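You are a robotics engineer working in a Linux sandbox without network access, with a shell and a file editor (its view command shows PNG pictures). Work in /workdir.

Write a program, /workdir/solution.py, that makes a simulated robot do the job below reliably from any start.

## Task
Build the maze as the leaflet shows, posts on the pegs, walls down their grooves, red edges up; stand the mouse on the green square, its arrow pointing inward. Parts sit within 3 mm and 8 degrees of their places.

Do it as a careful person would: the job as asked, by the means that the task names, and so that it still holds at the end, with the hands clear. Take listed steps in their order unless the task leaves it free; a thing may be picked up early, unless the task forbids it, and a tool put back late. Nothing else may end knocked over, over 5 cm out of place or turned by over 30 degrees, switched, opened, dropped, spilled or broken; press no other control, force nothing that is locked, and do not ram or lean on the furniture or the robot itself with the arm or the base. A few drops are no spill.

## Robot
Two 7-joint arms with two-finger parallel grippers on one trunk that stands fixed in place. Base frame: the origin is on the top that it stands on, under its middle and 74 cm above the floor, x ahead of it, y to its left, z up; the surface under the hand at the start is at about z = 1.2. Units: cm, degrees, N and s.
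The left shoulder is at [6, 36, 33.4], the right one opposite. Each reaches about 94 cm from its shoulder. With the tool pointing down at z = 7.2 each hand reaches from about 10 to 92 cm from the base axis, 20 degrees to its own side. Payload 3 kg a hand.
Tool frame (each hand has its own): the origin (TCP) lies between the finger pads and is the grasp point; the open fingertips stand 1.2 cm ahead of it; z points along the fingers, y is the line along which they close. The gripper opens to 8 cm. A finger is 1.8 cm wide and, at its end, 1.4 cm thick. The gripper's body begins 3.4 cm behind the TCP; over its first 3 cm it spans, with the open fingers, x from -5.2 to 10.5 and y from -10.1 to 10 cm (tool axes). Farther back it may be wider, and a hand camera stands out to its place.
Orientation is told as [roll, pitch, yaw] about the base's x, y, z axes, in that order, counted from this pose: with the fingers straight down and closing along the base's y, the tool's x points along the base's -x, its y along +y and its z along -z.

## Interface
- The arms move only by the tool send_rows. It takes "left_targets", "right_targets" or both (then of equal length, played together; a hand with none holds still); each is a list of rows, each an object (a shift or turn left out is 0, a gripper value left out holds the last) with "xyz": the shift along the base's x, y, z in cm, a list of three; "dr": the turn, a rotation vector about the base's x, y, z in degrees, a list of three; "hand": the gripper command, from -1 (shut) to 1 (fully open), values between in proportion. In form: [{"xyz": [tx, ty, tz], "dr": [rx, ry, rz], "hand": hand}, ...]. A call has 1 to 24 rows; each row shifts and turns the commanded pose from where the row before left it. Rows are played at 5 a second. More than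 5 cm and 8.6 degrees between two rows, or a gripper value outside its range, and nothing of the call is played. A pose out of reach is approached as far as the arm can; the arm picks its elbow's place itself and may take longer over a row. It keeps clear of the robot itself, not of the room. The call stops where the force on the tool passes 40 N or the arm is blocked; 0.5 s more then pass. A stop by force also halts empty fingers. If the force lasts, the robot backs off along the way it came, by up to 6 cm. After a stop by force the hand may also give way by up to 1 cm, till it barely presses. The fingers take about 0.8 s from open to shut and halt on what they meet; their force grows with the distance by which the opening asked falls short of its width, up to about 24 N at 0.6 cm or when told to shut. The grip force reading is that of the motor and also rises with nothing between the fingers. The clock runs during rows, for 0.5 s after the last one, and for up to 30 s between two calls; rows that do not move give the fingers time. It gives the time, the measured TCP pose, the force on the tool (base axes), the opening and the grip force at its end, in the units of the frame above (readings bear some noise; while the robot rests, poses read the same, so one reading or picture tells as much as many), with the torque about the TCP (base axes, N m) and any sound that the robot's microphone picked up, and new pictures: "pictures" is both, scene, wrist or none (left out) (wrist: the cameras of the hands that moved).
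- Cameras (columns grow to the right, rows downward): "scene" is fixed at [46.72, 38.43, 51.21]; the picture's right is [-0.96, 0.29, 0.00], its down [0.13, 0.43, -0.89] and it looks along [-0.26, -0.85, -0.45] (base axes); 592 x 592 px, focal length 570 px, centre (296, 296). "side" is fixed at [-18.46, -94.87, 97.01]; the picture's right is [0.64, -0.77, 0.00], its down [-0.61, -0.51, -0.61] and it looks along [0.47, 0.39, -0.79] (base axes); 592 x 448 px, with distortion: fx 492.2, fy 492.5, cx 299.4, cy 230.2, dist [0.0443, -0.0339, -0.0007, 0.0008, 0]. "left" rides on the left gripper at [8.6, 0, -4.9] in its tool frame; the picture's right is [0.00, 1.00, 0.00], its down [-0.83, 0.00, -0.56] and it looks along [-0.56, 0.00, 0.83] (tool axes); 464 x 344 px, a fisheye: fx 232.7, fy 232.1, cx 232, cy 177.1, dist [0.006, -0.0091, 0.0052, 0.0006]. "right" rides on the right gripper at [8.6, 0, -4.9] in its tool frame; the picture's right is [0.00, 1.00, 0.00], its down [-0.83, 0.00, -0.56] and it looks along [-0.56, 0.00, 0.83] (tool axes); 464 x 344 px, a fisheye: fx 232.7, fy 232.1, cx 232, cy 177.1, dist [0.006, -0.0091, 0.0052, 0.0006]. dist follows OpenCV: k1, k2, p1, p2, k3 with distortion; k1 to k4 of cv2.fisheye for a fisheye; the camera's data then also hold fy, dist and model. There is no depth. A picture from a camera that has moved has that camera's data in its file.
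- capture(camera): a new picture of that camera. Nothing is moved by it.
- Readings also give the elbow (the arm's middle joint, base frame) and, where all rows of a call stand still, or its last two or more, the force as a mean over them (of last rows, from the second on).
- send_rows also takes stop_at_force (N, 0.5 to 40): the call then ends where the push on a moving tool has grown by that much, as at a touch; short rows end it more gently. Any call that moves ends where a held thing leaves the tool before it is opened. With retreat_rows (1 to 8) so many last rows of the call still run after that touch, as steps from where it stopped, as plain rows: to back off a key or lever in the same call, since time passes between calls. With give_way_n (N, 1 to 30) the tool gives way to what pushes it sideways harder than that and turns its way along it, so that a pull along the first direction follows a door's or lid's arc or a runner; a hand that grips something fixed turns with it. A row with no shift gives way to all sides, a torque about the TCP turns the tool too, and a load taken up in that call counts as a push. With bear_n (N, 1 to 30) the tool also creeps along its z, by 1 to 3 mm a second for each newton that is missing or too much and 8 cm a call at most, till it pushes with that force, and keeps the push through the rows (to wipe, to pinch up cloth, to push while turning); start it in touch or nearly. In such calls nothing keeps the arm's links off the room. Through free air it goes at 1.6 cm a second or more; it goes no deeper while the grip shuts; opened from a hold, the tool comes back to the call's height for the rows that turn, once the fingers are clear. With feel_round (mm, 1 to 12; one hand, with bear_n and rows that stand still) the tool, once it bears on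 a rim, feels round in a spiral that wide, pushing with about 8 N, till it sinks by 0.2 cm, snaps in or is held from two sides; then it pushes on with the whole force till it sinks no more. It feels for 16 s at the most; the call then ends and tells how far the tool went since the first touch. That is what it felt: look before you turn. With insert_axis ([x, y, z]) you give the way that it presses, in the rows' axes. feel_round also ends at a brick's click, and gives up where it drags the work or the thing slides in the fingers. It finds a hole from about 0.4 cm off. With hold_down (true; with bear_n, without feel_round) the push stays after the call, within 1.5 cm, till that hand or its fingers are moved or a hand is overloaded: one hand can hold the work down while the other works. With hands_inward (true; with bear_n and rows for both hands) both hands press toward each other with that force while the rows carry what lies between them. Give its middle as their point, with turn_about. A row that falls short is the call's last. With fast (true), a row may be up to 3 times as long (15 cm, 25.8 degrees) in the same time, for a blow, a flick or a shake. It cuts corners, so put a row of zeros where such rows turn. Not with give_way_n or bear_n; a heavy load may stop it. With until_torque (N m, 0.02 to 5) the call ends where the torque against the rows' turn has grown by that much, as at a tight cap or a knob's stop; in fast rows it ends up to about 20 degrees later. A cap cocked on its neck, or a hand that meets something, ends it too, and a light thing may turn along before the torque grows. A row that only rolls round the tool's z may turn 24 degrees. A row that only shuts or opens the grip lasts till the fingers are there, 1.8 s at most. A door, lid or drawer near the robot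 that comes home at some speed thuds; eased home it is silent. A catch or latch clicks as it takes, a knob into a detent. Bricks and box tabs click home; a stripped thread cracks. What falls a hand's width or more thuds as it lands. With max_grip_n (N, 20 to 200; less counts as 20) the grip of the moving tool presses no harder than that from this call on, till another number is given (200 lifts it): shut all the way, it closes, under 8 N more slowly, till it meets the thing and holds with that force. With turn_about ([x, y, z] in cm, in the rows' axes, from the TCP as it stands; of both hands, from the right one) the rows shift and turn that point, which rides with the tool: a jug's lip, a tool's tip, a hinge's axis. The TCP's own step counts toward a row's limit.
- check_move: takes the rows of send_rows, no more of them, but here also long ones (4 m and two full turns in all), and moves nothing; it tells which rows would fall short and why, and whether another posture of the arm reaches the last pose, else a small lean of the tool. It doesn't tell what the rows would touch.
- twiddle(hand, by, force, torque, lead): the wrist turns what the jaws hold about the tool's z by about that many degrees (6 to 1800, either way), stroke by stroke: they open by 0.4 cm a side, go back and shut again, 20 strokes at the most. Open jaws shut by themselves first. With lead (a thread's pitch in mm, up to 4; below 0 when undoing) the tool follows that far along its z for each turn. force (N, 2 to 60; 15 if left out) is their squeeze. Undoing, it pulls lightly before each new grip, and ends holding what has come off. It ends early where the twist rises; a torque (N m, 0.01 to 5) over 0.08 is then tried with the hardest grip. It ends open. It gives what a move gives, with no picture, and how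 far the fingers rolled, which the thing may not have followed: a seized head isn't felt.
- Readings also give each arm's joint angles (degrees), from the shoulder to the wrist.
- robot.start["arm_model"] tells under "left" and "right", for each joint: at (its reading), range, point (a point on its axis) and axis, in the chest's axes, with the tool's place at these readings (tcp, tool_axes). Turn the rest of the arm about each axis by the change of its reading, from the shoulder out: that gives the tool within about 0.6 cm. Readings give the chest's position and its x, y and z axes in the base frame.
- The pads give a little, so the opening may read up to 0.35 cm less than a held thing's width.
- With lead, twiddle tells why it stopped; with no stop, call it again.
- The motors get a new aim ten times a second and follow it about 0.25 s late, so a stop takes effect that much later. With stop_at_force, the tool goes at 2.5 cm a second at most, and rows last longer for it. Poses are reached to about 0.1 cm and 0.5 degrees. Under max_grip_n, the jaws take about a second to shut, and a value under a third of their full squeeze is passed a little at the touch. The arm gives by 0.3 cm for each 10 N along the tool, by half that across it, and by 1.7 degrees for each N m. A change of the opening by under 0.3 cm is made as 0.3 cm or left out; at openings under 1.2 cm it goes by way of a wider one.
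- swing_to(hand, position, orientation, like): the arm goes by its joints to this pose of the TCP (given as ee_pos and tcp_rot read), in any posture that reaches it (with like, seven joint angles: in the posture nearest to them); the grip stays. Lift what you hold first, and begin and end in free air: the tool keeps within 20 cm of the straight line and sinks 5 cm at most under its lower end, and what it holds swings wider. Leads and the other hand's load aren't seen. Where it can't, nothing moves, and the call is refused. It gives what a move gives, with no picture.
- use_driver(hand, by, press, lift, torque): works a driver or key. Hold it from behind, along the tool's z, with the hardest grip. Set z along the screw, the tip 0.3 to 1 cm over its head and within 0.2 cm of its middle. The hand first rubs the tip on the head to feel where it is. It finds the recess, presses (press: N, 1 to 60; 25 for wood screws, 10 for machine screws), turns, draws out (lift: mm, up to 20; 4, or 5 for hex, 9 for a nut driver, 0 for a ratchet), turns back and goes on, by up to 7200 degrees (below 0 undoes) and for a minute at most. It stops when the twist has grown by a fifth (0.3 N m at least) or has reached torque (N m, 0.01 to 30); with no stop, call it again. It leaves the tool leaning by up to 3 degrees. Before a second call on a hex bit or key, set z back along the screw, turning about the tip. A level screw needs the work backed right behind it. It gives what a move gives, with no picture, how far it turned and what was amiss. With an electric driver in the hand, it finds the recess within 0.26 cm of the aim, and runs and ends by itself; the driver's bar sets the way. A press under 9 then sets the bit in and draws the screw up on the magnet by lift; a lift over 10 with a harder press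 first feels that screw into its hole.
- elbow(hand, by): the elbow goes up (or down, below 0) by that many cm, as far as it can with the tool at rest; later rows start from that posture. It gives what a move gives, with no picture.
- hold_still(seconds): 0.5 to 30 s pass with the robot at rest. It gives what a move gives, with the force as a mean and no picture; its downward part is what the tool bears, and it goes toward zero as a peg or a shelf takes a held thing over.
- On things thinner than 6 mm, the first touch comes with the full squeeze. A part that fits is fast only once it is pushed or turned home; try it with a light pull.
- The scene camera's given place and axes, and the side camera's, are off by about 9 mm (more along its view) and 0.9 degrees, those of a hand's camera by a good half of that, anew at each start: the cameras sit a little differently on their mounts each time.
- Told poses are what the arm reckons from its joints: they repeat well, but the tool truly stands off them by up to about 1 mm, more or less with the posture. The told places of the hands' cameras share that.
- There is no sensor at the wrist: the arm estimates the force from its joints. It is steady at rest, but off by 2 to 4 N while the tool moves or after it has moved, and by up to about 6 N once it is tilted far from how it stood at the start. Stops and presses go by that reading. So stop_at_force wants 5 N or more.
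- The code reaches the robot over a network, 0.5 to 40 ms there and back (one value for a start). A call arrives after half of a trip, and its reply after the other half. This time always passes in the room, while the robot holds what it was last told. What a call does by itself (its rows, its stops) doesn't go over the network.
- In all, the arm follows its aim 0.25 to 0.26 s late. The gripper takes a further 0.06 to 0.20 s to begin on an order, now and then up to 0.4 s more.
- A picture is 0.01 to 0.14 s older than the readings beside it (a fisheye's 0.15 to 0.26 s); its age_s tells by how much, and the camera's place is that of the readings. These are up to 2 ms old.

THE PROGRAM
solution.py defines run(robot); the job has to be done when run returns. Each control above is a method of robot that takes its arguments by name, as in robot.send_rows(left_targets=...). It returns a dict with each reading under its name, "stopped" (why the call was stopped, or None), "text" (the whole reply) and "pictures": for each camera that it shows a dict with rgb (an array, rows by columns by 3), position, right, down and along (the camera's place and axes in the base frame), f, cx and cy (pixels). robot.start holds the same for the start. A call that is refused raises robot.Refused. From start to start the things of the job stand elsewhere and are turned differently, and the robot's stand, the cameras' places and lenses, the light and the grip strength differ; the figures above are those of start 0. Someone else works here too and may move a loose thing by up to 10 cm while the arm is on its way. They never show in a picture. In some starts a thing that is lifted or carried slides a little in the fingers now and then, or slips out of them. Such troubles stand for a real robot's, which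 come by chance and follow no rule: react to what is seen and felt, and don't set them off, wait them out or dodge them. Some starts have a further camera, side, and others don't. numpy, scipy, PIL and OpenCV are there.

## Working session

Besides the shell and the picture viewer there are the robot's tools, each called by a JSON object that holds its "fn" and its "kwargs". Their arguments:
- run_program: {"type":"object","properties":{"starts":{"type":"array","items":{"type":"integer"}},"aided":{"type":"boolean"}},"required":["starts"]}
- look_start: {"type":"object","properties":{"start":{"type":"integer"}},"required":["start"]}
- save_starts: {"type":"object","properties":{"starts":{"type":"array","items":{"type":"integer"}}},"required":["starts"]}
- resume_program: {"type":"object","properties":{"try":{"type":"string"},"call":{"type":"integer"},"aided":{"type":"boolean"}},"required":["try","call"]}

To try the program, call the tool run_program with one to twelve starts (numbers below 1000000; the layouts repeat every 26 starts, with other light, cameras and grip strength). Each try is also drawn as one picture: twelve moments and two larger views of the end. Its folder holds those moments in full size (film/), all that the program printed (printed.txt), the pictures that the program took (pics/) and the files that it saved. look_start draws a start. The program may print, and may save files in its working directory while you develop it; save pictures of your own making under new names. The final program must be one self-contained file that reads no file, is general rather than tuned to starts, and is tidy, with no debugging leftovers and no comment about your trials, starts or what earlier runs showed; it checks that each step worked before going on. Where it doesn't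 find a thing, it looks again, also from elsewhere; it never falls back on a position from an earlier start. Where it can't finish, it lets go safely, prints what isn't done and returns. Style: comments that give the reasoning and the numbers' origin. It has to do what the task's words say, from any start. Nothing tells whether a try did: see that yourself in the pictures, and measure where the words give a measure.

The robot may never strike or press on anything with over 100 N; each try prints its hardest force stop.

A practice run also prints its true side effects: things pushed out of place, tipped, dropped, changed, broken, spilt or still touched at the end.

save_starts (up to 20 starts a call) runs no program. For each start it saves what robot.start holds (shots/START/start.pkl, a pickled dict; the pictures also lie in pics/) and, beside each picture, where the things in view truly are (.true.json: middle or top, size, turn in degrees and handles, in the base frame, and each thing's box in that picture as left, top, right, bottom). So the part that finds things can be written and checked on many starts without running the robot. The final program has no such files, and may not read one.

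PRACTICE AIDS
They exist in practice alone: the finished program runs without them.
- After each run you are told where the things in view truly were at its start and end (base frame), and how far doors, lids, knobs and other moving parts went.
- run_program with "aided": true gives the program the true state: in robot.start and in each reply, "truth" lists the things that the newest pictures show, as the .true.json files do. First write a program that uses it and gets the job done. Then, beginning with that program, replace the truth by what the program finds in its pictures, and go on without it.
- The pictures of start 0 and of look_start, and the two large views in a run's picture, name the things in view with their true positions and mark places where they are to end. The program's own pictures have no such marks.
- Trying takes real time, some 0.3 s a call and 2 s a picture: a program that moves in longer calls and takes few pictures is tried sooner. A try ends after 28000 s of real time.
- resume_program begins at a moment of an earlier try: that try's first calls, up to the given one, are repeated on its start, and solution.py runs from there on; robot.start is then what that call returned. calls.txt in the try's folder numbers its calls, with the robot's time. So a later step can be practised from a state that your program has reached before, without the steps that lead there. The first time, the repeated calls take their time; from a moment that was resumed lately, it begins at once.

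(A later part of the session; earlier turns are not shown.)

View /workdir/view/a.png

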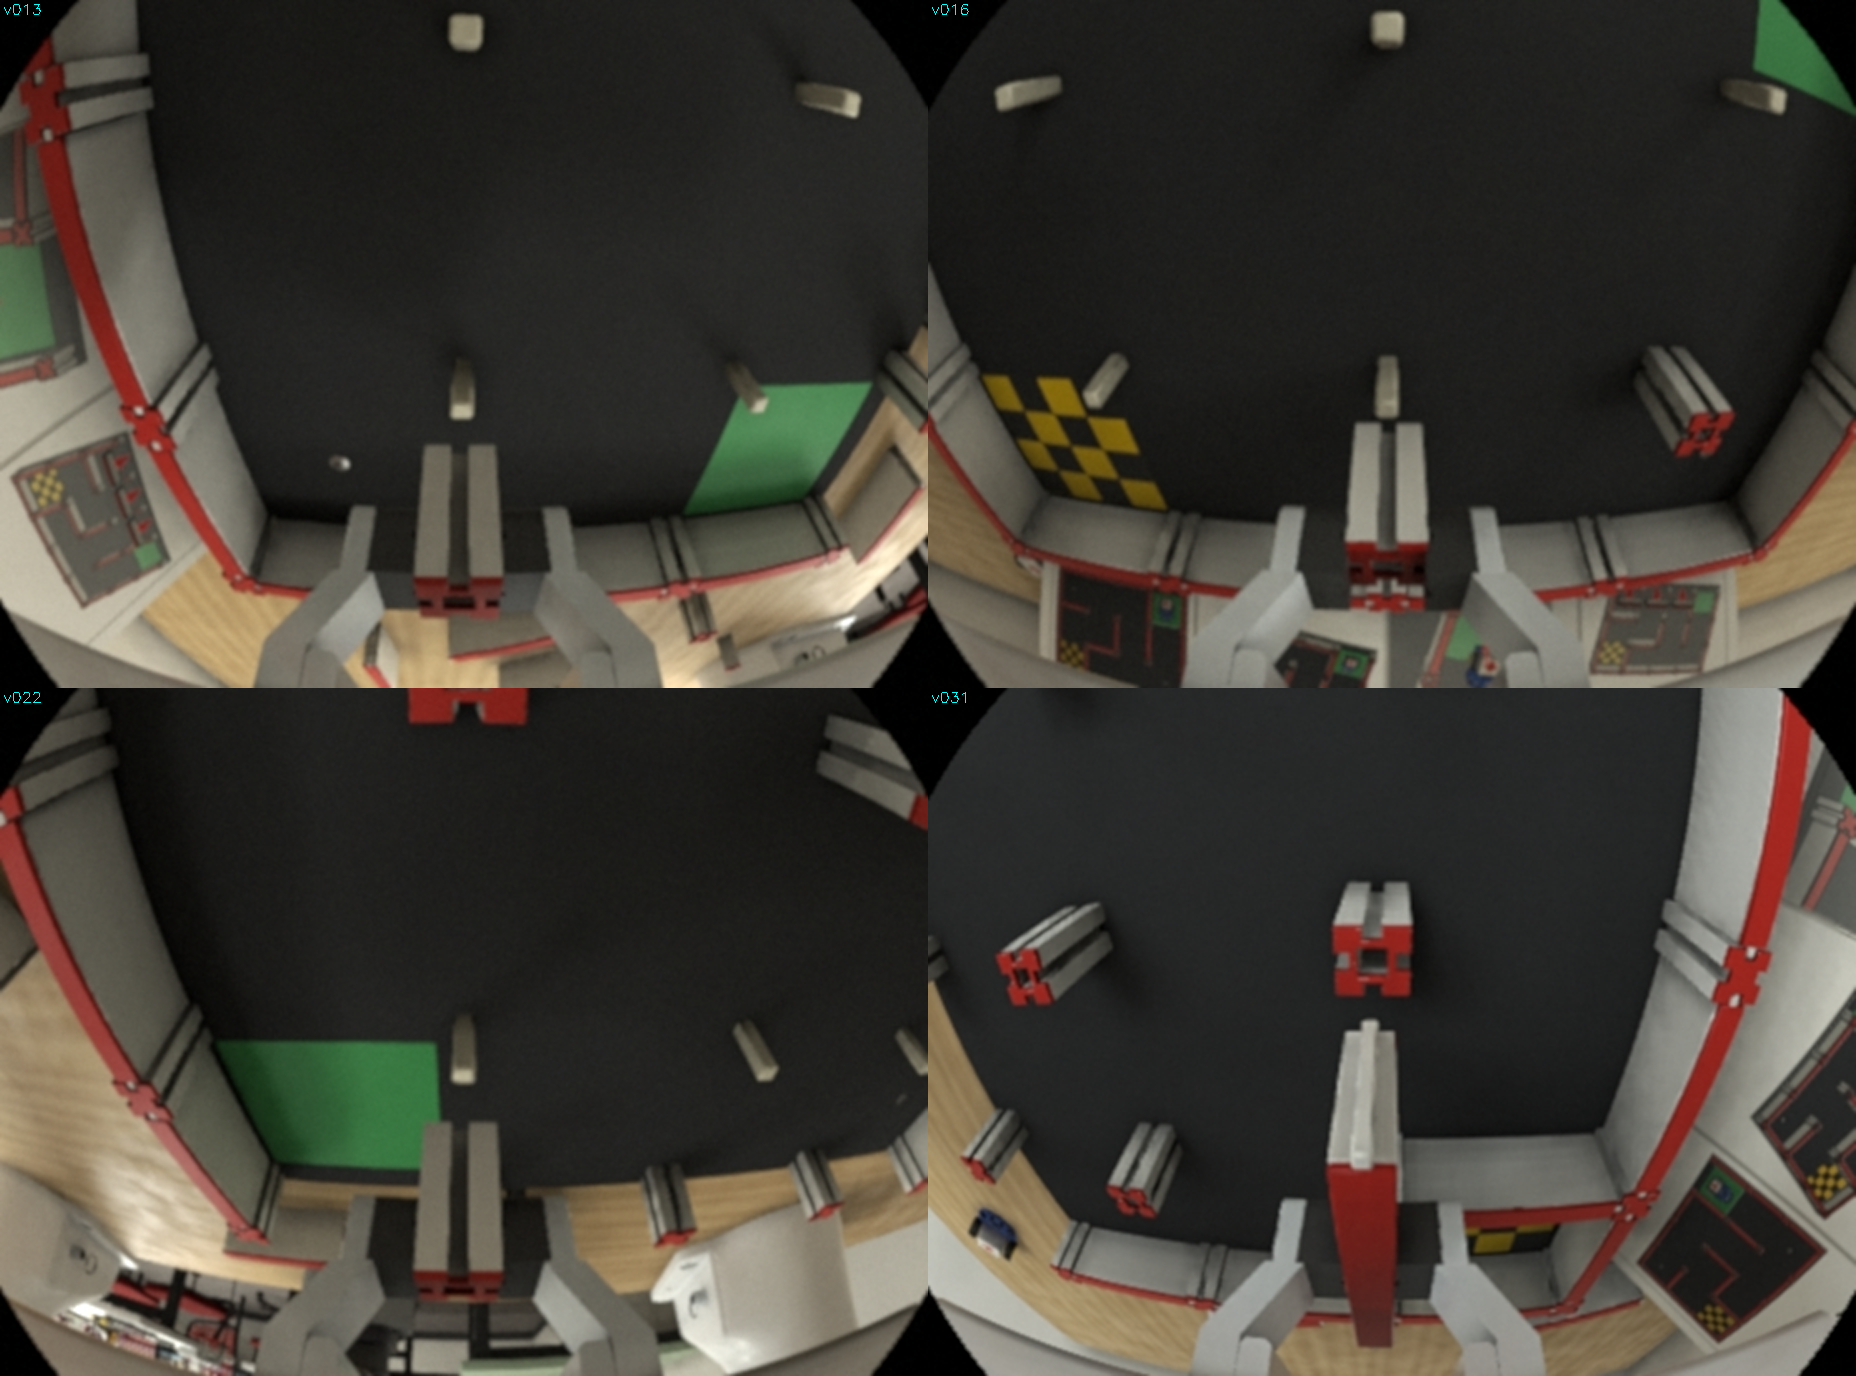

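```bash
cd /workdir; wc -l src/*.py; cat src/05_dev.py src/10_geometry.py src/20_kit.py src/30_view.py
```

```text
   14 src/05_dev.py
   90 src/10_geometry.py
  151 src/20_kit.py
  156 src/30_view.py
  198 src/40_arm.py
  194 src/50_room.py
   93 src/60_sight.py
  203 src/70_survey.py
  122 src/80_plan.py
  132 src/90_work.py
 1353 total
import pickle as _pickle, time as _time #DEV
_N=[0]; _T0=_time.process_time(); _F=[] #DEV
def _out(*a): #DEV
    if not _F: _F.append(open('log.txt','w')) #DEV
    print(*a, file=_F[0], flush=True) #DEV
def note(*a): _out('  #', *a) #DEV
def log(name, arm): #DEV
    r, s = arm.reading, arm.side #DEV
    _out(f"    {r['t']:.1f} {s[0]} {name} {r[s+'_ee_pos']} {r[s+'_tcp_rot']} F{r[s+'_wrist_force']} w{r[s+'_grip_width']} g{r[s+'_finger_force']} j{[round(x) for x in r[s+'_joint angles']]}", ('STOP ' + r['stopped'][:130]) if r['stopped'] else '') #DEV
    if any(w in r['text'] for w in ('thud', 'click', 'crack', 'microphone', 'sound', 'heard')): _out('    TEXT', r['text'][-300:].replace('\n', ' | '), [k for k in r if 'right' not in k and 'left' not in k]) #DEV
def keep(view, picture, arm): #DEV
    _N[0] += 1 #DEV
    _pickle.dump({'pic': picture, 'tool': view.tool, 'mount': view.mount, 'opening': view.opening, 'side': arm.side, 'held': arm.held, 'reading': {k: v for k, v in arm.reading.items() if k != 'pictures'}}, open(f'v{_N[0]:03d}.pkl', 'wb')) #DEV
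    _out(f'  # view v{_N[0]:03d} cpu {_time.process_time()-_T0:.0f}') #DEV
import itertools

import cv2
import numpy as np
from scipy.optimize import least_squares
from scipy.spatial.transform import Rotation


# ---------------------------------------------------------------------------
# Poses: 4 x 4 matrices; lengths in cm, angles in degrees
# ---------------------------------------------------------------------------

def pose(rotation=np.eye(3), place=(0, 0, 0)):
    matrix = np.eye(4)
    matrix[:3, :3], matrix[:3, 3] = rotation, place
    return matrix


def shift(x=0.0, y=0.0, z=0.0):
    return pose(place=(x, y, z))


def turn(axis, angle):
    return pose(Rotation.from_euler(axis, angle, degrees=True).as_matrix())


def inv(matrix):
    return pose(matrix[:3, :3].T, -matrix[:3, :3].T @ matrix[:3, 3])


def apply(matrix, points):
    return np.asarray(points, float) @ matrix[:3, :3].T + matrix[:3, 3]


def twist(six):
    """The pose of a shift (3 numbers) and a rotation vector (3 numbers)."""
    return pose(Rotation.from_rotvec(six[3:], degrees=True).as_matrix(), six[:3])


def untwist(matrix):
    return np.r_[matrix[:3, 3], Rotation.from_matrix(matrix[:3, :3]).as_rotvec(degrees=True)]


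def flat(x, y, yaw, z=0.0):
    """An upright pose."""
    return shift(x, y, z) @ turn('z', yaw)


def yaw_of(matrix):
    return np.degrees(np.arctan2(matrix[1, 0], matrix[0, 0]))


def norm(vector):
    return np.linalg.norm(vector, axis=-1)


def apart(first, second):
    """The level distance between two poses."""
    return norm(first[:2, 3] - second[:2, 3])


DOWN = pose(np.diag([-1.0, 1.0, -1.0]))  # the tool at roll = pitch = yaw = 0


class Boxes:
    """A set of boxes, each given as (pose, lowest corner, highest corner)."""

    def __init__(self, boxes):
        self.list = list(boxes)
        frames = [inv(frame @ pose(place=np.add(low, high) / 2)) for frame, low, high in self.list]
        self.frames = np.reshape(frames, (-1, 4, 4))
        self.half = np.reshape([np.subtract(high, low) / 2 for _, low, high in self.list], (-1, 3))

    def _local(self, points):
        stacked = points @ self.frames[:, :3, :3].reshape(-1, 3).T
        return stacked.reshape(points.shape[:-1] + (len(self.list), 3)) + self.frames[:, :3, 3]

    def distance(self, points):
        """From each point to the nearest box (below 0 inside one)."""
        beyond = np.abs(self._local(points)) - self.half
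        signed = norm(np.maximum(beyond, 0)) + np.minimum(beyond.max(-1), 0)
        return signed.min(-1, initial=np.inf)

    def hide(self, eye, points, grow):
        """Which points lie behind a box; a box that holds the point itself does not count."""
        start, end, half = self._local(eye), self._local(points), self.half + grow
        with np.errstate(divide='ignore', invalid='ignore'):
            first, second = (-half - start) / (end - start), (half - start) / (end - start)
        enter, leave = np.minimum(first, second).max(-1), np.maximum(first, second).min(-1)
        return ((enter < leave) & (leave > 0) & (leave < 1)).any(-1)


# ---------------------------------------------------------------------------
# The kit, as measured in calibrated close-ups
# ---------------------------------------------------------------------------
# A part's frame lies in the middle of its foot, z up, x along a wall or along
# the mouse's arrow. The board's frame lies on the table under its middle, with
# x away from the open side.

PITCH = 9.6       # from peg to peg
FLOOR = 1.2       # the board's top over the table
HEIGHT = 3.6      # of posts and walls
PEG = (0.25, 2.0)  # half width, height
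CAP = 0.16        # how far the red reaches down the sides
HALF = {'post': (0.8, 0.8), 'wall': (4.25, 0.5), 'mouse': (2.85, 2.3)}  # with tongues and wheels
TALL = {'post': HEIGHT, 'wall': HEIGHT, 'mouse': 2.1}
WALL_BODY = 3.9   # half length of a wall without its tongues
SQUARE = 3.9      # half side of the green and of the chequered square
# The mouse is held by the block between its wheels, which bears a white label with the arrow.
BLOCK_AT, BLOCK_HALF = -1.47, 1.18
ARROW = [(-2.25, -0.25), (-1.65, -0.25), (-1.65, -0.72), (-0.8, 0), (-1.65, 0.72), (-1.65, 0.25), (-2.25, 0.25)]
WIDTH = {'post': 1.6, 'wall': 1.0, 'mouse': 2 * BLOCK_HALF}  # between the fingers
ALIKE = {'post': (0, 90, 180, 270), 'wall': (0, 180), 'mouse': (0,)}  # turns that change nothing

# The leaflet's steps 2 to 6. A node is (column, row), counted as in its plan
# "from above": column 0 to 4 from the left, row 0 to 3 from the open side.
LEAFLET = [
    [('post', (column, row)) for row in (2, 1) for column in (1, 2, 3)],
    [('wall', (3, 2), (3, 3)), ('wall', (2, 2), (3, 2)), ('wall', (2, 1), (2, 2))],
    [('wall', (1, 1), (1, 2)), ('wall', (1, 0), (1, 1)), ('wall', (3, 1), (4, 1))],
    [('wall', (1, 0), (2, 0)), ('wall', (2, 0), (3, 0)), ('wall', (3, 0), (4, 0))],
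    [('mouse', (0.5, 0.5))],
]
# What its step 1 shows as standing already: the rim's posts and three of its sides.
RIM = ([('post', (column, row)) for column in range(5) for row in range(4)
        if column in (0, 4) or row in (0, 3)]
       + [('wall', (column, 3), (column + 1, 3)) for column in range(4)]
       + [('wall', (column, row), (column, row + 1)) for column in (0, 4) for row in range(3)])
GREEN_CELL, CHEQUERED_CELL = (0.5, 0.5), (3.5, 2.5)


def node(column, row):
    return np.array([(row - 1.5) * PITCH, (2 - column) * PITCH, FLOOR])


def seat(slot):
    """Where the part of a slot stands, in the board's frame."""
    ends = [node(*end) for end in slot[1:]]
    along = ends[-1] - ends[0]
    return pose(place=np.mean(ends, 0)) @ turn('z', np.degrees(np.arctan2(along[1], along[0])))


def box_of(kind, frame):
    half_x, half_y = HALF[kind]
    return frame, (-half_x, -half_y, 0), (half_x, half_y, TALL[kind])


RED, PRINT, PALE = range(3)  # the picture's channels: red, green or yellow, white
X, Y, Z, NONE = *np.eye(3), np.zeros(3)
EDGE = np.dtype([('point', float, 3), ('along', float, 3), ('out', float, 3),
                 ('front', float, 3), ('back', float, 3), ('channel', int)])


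def edge(middle, along, offsets, out, front, back, channel):
    """Samples of an edge. The channel's value falls toward out; the edge shows
    where the face with normal front looks at the camera and back does not."""
    return np.array([(middle + offset * along, along, out, front, back, channel)
                     for offset in offsets], EDGE)


def moved(edges, frame):
    result = edges.copy()
    result['point'] = apply(frame, edges['point'])
    for field in ('along', 'out', 'front', 'back'):
        result[field] = edges[field] @ frame[:3, :3].T
    return result


def sides(kind):
    """A part's four sides: normal, direction, distance, and where to sample
    them, clear of the corners, the grooves and the tongues."""
    for sign in (1, -1):
        if kind == 'post':
            legs = (-0.62, -0.5, -0.38, 0.38, 0.5, 0.62)
            yield sign * X, Y, HALF[kind][0], legs
            yield sign * Y, X, HALF[kind][1], legs
        else:
            yield sign * X, Y, WALL_BODY, (-0.36, -0.3, 0.3, 0.36)
            yield sign * Y, X, HALF[kind][1], np.linspace(-3.6, 3.6, 13)


def cap_edges(kind):
    """The outline of a part's red cap."""
    edges = []
    for normal, along, reach, offsets in sides(kind):
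        top = normal * reach + HEIGHT * Z
        edges.append(edge(top, along, offsets, normal + Z, Z, normal, RED))
        edges.append(edge(top - CAP * Z, along, offsets, normal - Z, normal, NONE, RED))
    return np.concatenate(edges)


def body_edges(kind):
    """The outline of a part's white body: its foot and its upright corners."""
    edges = []
    for normal, along, reach, offsets in sides(kind):
        edges.append(edge(normal * reach, along, offsets, normal - Z, normal, NONE, PALE))
        width = WALL_BODY if kind == 'wall' and along is X else HALF[kind][1]
        for side in (along, -along):
            edges.append(edge(normal * reach + side * width, Z, np.linspace(0.3, 3.0, 7),
                              normal + side, normal, side, PALE))
    return np.concatenate(edges)


def square_edges(middle, half, count, channel=PRINT):
    offsets = np.linspace(0.3 - half, half - 0.3, count)
    return [edge(middle + out * half, np.cross(Z, out), offsets, out, Z, NONE, channel)
            for out in (X, -X, Y, -Y)]


def label_edges():
    """The outlines of the mouse's label and of its arrow."""
    top = TALL['mouse'] * Z
    edges = square_edges(BLOCK_AT * X + top, BLOCK_HALF, 7, PALE)
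    corners = np.c_[ARROW, np.zeros(len(ARROW))] + top
    for first, second in zip(corners, np.roll(corners, -1, 0)):
        length = norm(second - first)
        along = (second - first) / length
        offsets = (-0.2, 0, 0.2) if length > 1 else (0,)
        edges.append(edge((first + second) / 2, along, offsets, np.cross(along, Z), Z, NONE, RED))
    return np.concatenate(edges)


def board_edges():
    """The edges that are fixed to the board: the rim's caps and the printed squares."""
    edges = []
    for slot in RIM:
        cap = moved(cap_edges(slot[0]), seat(slot))
        neighbours = Boxes(box_of(other[0], seat(other)) for other in RIM if other != slot)
        edges.append(cap[neighbours.distance(cap['point']) > 0.11])
    edges += square_edges(node(*GREEN_CELL), SQUARE, 12)
    for i, j in itertools.product(range(4), repeat=2):
        if (i + j) % 2 == 0:
            middle = node(*CHEQUERED_CELL) + np.array([i - 1.5, j - 1.5, 0]) * SQUARE / 2
            edges += square_edges(middle, SQUARE / 4, 3)
    return np.concatenate(edges)


TOP_EDGES = {'post': cap_edges('post'), 'wall': cap_edges('wall'), 'mouse': label_edges()}
ALL_EDGES = {kind: top if kind == 'mouse' else np.concatenate([top, body_edges(kind)])
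             for kind, top in TOP_EDGES.items()}
BOARD_EDGES = board_edges()


# ---------------------------------------------------------------------------
# Pictures of a hand's camera, and fitting edges to them
# ---------------------------------------------------------------------------

def camera_pose(picture):
    axes = np.array([picture['right'], picture['down'], picture['along']]).T
    return pose(Rotation.from_matrix(axes).as_matrix(), picture['position'])


def tint(rgb):
    """A channel that is 0 on wood and on all greys, high on red, low on green and yellow.

    Wood and greys span a plane in colour space, about 1.12 R - 2 G + 0.91 B = 0.
    It is fitted anew to follow the colour cast, and held near that by a weak pull."""
    usual = np.array([1.12, -2.0, 0.91]) / norm(np.array([1.12, -2.0, 0.91]))
    colours, normal = rgb[::3, ::3].reshape(-1, 3).astype(float), usual
    for _ in range(6):
        weight = 1 / (1 + (colours @ normal / 2.5) ** 2) ** 2
        moment = (colours.T * weight) @ colours + 2e4 * (np.eye(3) - np.outer(usual, usual))
        normal = np.linalg.eigh(moment)[1][:, 0]
    return (rgb @ (normal * -2 / normal[1])).astype(np.float32)


class View:
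    """A fisheye picture with the pose of the tool that took it."""

    def __init__(self, picture, tool, mount, opening):
        self.rgb, self.tool, self.mount, self.opening = picture['rgb'], tool, mount, opening
        self.focal = np.array([picture['f'], picture['fy']])
        self.centre = np.array([picture['cx'], picture['cy']])
        self.lens = np.r_[picture['dist'][::-1], 1]
        red = tint(self.rgb)
        self.channels = {RED: red, PRINT: -red, PALE: self.rgb[..., 2].astype(np.float32)}
        # Even small, blurred caps reach 30 in that channel; wood and blue stay under 12.
        self.reds = (cv2.GaussianBlur(red, (0, 0), 0.8) > 20).astype(np.uint8)
        # The image circle leaves the corners black.
        self.lit = cv2.erode(cv2.morphologyEx((self.rgb.max(2) > 6).astype(np.uint8), cv2.MORPH_CLOSE,
                                              np.ones((9, 9))), np.ones((7, 7)))

    @property
    def camera(self):
        return self.tool @ self.mount

    def pixels(self, points):
        """Where points, given in the camera's frame, show."""
        across = np.hypot(points[..., 0], points[..., 1]) + 1e-12
        angle = np.arctan2(across, points[..., 2])
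        bent = angle * np.polyval(self.lens, np.minimum(angle, 1.3) ** 2) / across
        return points[..., :2] * bent[..., None] * self.focal + self.centre

    def scale(self, frame):
        """Pixels to the cm at a thing."""
        return self.focal[0] / norm(frame[:3, 3] - self.camera[:3, 3])

    def project(self, points):
        return self.pixels(apply(inv(self.camera), points))

    def onto(self, pixels, height):
        """Where the rays of these pixels meet a level plane."""
        bent = (np.asarray(pixels) - self.centre) / self.focal
        radius = angle = norm(bent) + 1e-12
        for _ in range(4):
            angle = radius / np.polyval(self.lens, np.minimum(angle, 1.3) ** 2)
        rays = np.concatenate([bent * (np.sin(angle) / radius)[..., None], np.cos(angle)[..., None]], -1)
        rays, eye = rays @ self.camera[:3, :3].T, self.camera[:3, 3]
        return eye + rays * ((height - eye[2]) / np.minimum(rays[..., 2:], -1e-3))

    def patches(self, mask, height):
        """The connected patches of a mask, laid on a level plane: for each its
        pose (x along its length), its length and its width."""
        _, labels, stats, _ = cv2.connectedComponentsWithStats(mask.astype(np.uint8) & self.lit)
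        for label in np.flatnonzero(stats[1:, cv2.CC_STAT_AREA] >= 8) + 1:
            points = self.onto(np.argwhere(labels == label)[:, ::-1], height)[:, :2]
            (x, y), (length, width), yaw = cv2.minAreaRect(points.astype(np.float32))
            yield flat(x, y, yaw + 90 * (width > length)), max(length, width), min(length, width)

    @staticmethod
    def sample(image, pixels):
        pixels = pixels.astype(np.float32)
        return cv2.remap(image, pixels[..., 0], pixels[..., 1], cv2.INTER_LINEAR)

    def fingers(self):
        """The fingers as boxes; they thicken from 1.4 cm at the pad to 2.6 cm at the root."""
        return [(self.tool @ turn('z', side), (-1.0, self.opening / 2, low), (1.0, self.opening / 2 + thick, high))
                for side in (0, 180) for low, high, thick in ((-0.6, 1.2, 1.4), (-3.4, -0.6, 2.6))]

    def shows(self, points, blockers):
        """Which points lie within the picture with nothing before them."""
        seen = apply(inv(self.camera), points)
        inside = (seen[:, 2] > 0) & (self.sample(self.lit, self.pixels(seen)[None])[0] > 0)
        return inside & ~Boxes(self.fingers() + list(blockers)).hide(self.camera[:3, 3], points, 0.12)

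    def trace(self, edges, frame, reach, blockers=()):
        """Looks for the edges of a thing at frame, up to reach pixels to either side.

        Returns the samples found, as (points in the thing's frame, pixels, normals
        in the picture), and how many should have shown."""
        to_camera = inv(self.camera) @ frame
        seen = moved(edges, to_camera)
        points = seen['point']
        keep = ((points * seen['front']).sum(1) < 0) & ((points * seen['back']).sum(1) >= 0)
        keep &= self.shows(apply(frame, edges['point']), blockers)
        at = self.pixels(points)
        along = self.pixels(points + 0.01 * seen['along']) - at
        normal = np.c_[-along[:, 1], along[:, 0]] / (norm(along)[:, None] + 1e-12)
        normal *= np.sign(((self.pixels(points + 0.01 * seen['out']) - at) * normal).sum(1))[:, None]
        steps = np.arange(-reach - 2, reach + 2.01, 0.25)
        lines = at[:, None] + steps[:, None] * normal[:, None]
        keep &= self.sample(self.lit, lines).all(1)
        if not keep.any():
            return (np.zeros((0, 3)), np.zeros((0, 2)), np.zeros((0, 2))), 0
        edges, at, normal, lines = edges[keep], at[keep], normal[keep], lines[keep]
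        profile = np.choose(edges['channel'][:, None],
                            [self.sample(self.channels[key], lines) for key in (RED, PRINT, PALE)])
        # The steepest fall, nearer ones preferred; then the centre of the fall round it.
        fall, middles = np.maximum(-np.diff(profile), 0), (steps[1:] + steps[:-1]) / 2
        smooth = cv2.GaussianBlur(fall, (9, 1), 2) * np.exp(-0.5 * (middles / reach) ** 2)
        found = middles[np.where(np.abs(middles) <= reach, smooth, 0).argmax(1)]
        for _ in range(3):
            weight = fall * np.clip(4.5 - 2 * np.abs(middles - found[:, None]), 0, 1)
            found = (weight * middles).sum(1) / (weight.sum(1) + 1e-6)
        # The grain is under 2 grey levels; the kit's edges fall by 30 and more.
        good = (weight.sum(1) > 16) & (np.abs(found) < reach)
        return (edges['point'][good], (at + found[:, None] * normal)[good], normal[good]), len(edges)

    def misses(self, traced, to_camera):
        """By how many pixels the traced samples miss, with the thing at this pose in the camera's frame."""
        points, pixels, normals = traced
        return ((self.pixels(apply(to_camera, points)) - pixels) * normals).sum(1)


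def solve(misses, start, spread, scale):
    """Robust least squares: misses(x) in pixels, good to about scale; x is
    expected within spread of 0."""
    x, spread = np.array(start, float), np.asarray(spread, float)
    for _ in range(5):
        miss = misses(x)
        slope = np.array([(misses(x + step) - miss) / 1e-3 for step in np.eye(len(x)) * 1e-3])
        weight = 1 / (1 + (miss / scale) ** 2) ** 2 / scale ** 2
        x -= np.linalg.solve((slope * weight) @ slope.T + np.diag(spread ** -2.0),
                             (slope * weight) @ miss + x / spread ** 2)
    return x


def fit(view, edges, frame, spread, reaches, blockers=()):
    """Moves a thing from frame, by about spread at the most along and about its
    own axes, till its edges meet the picture's. Returns its pose and the share
    of the edge samples that then lie within 0.7 pixels."""
    to_camera, x = inv(view.camera) @ frame, np.zeros(6)
    for reach in reaches:
        traced, due = view.trace(edges, frame @ twist(x), reach, blockers)
        x = solve(lambda x: view.misses(traced, to_camera @ twist(x)), x, spread, max(0.4, reach / 2.5))
    hits = np.abs(view.misses(traced, to_camera @ twist(x))) < 0.7
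    return frame @ twist(x), hits.sum() / max(due, 8)
```

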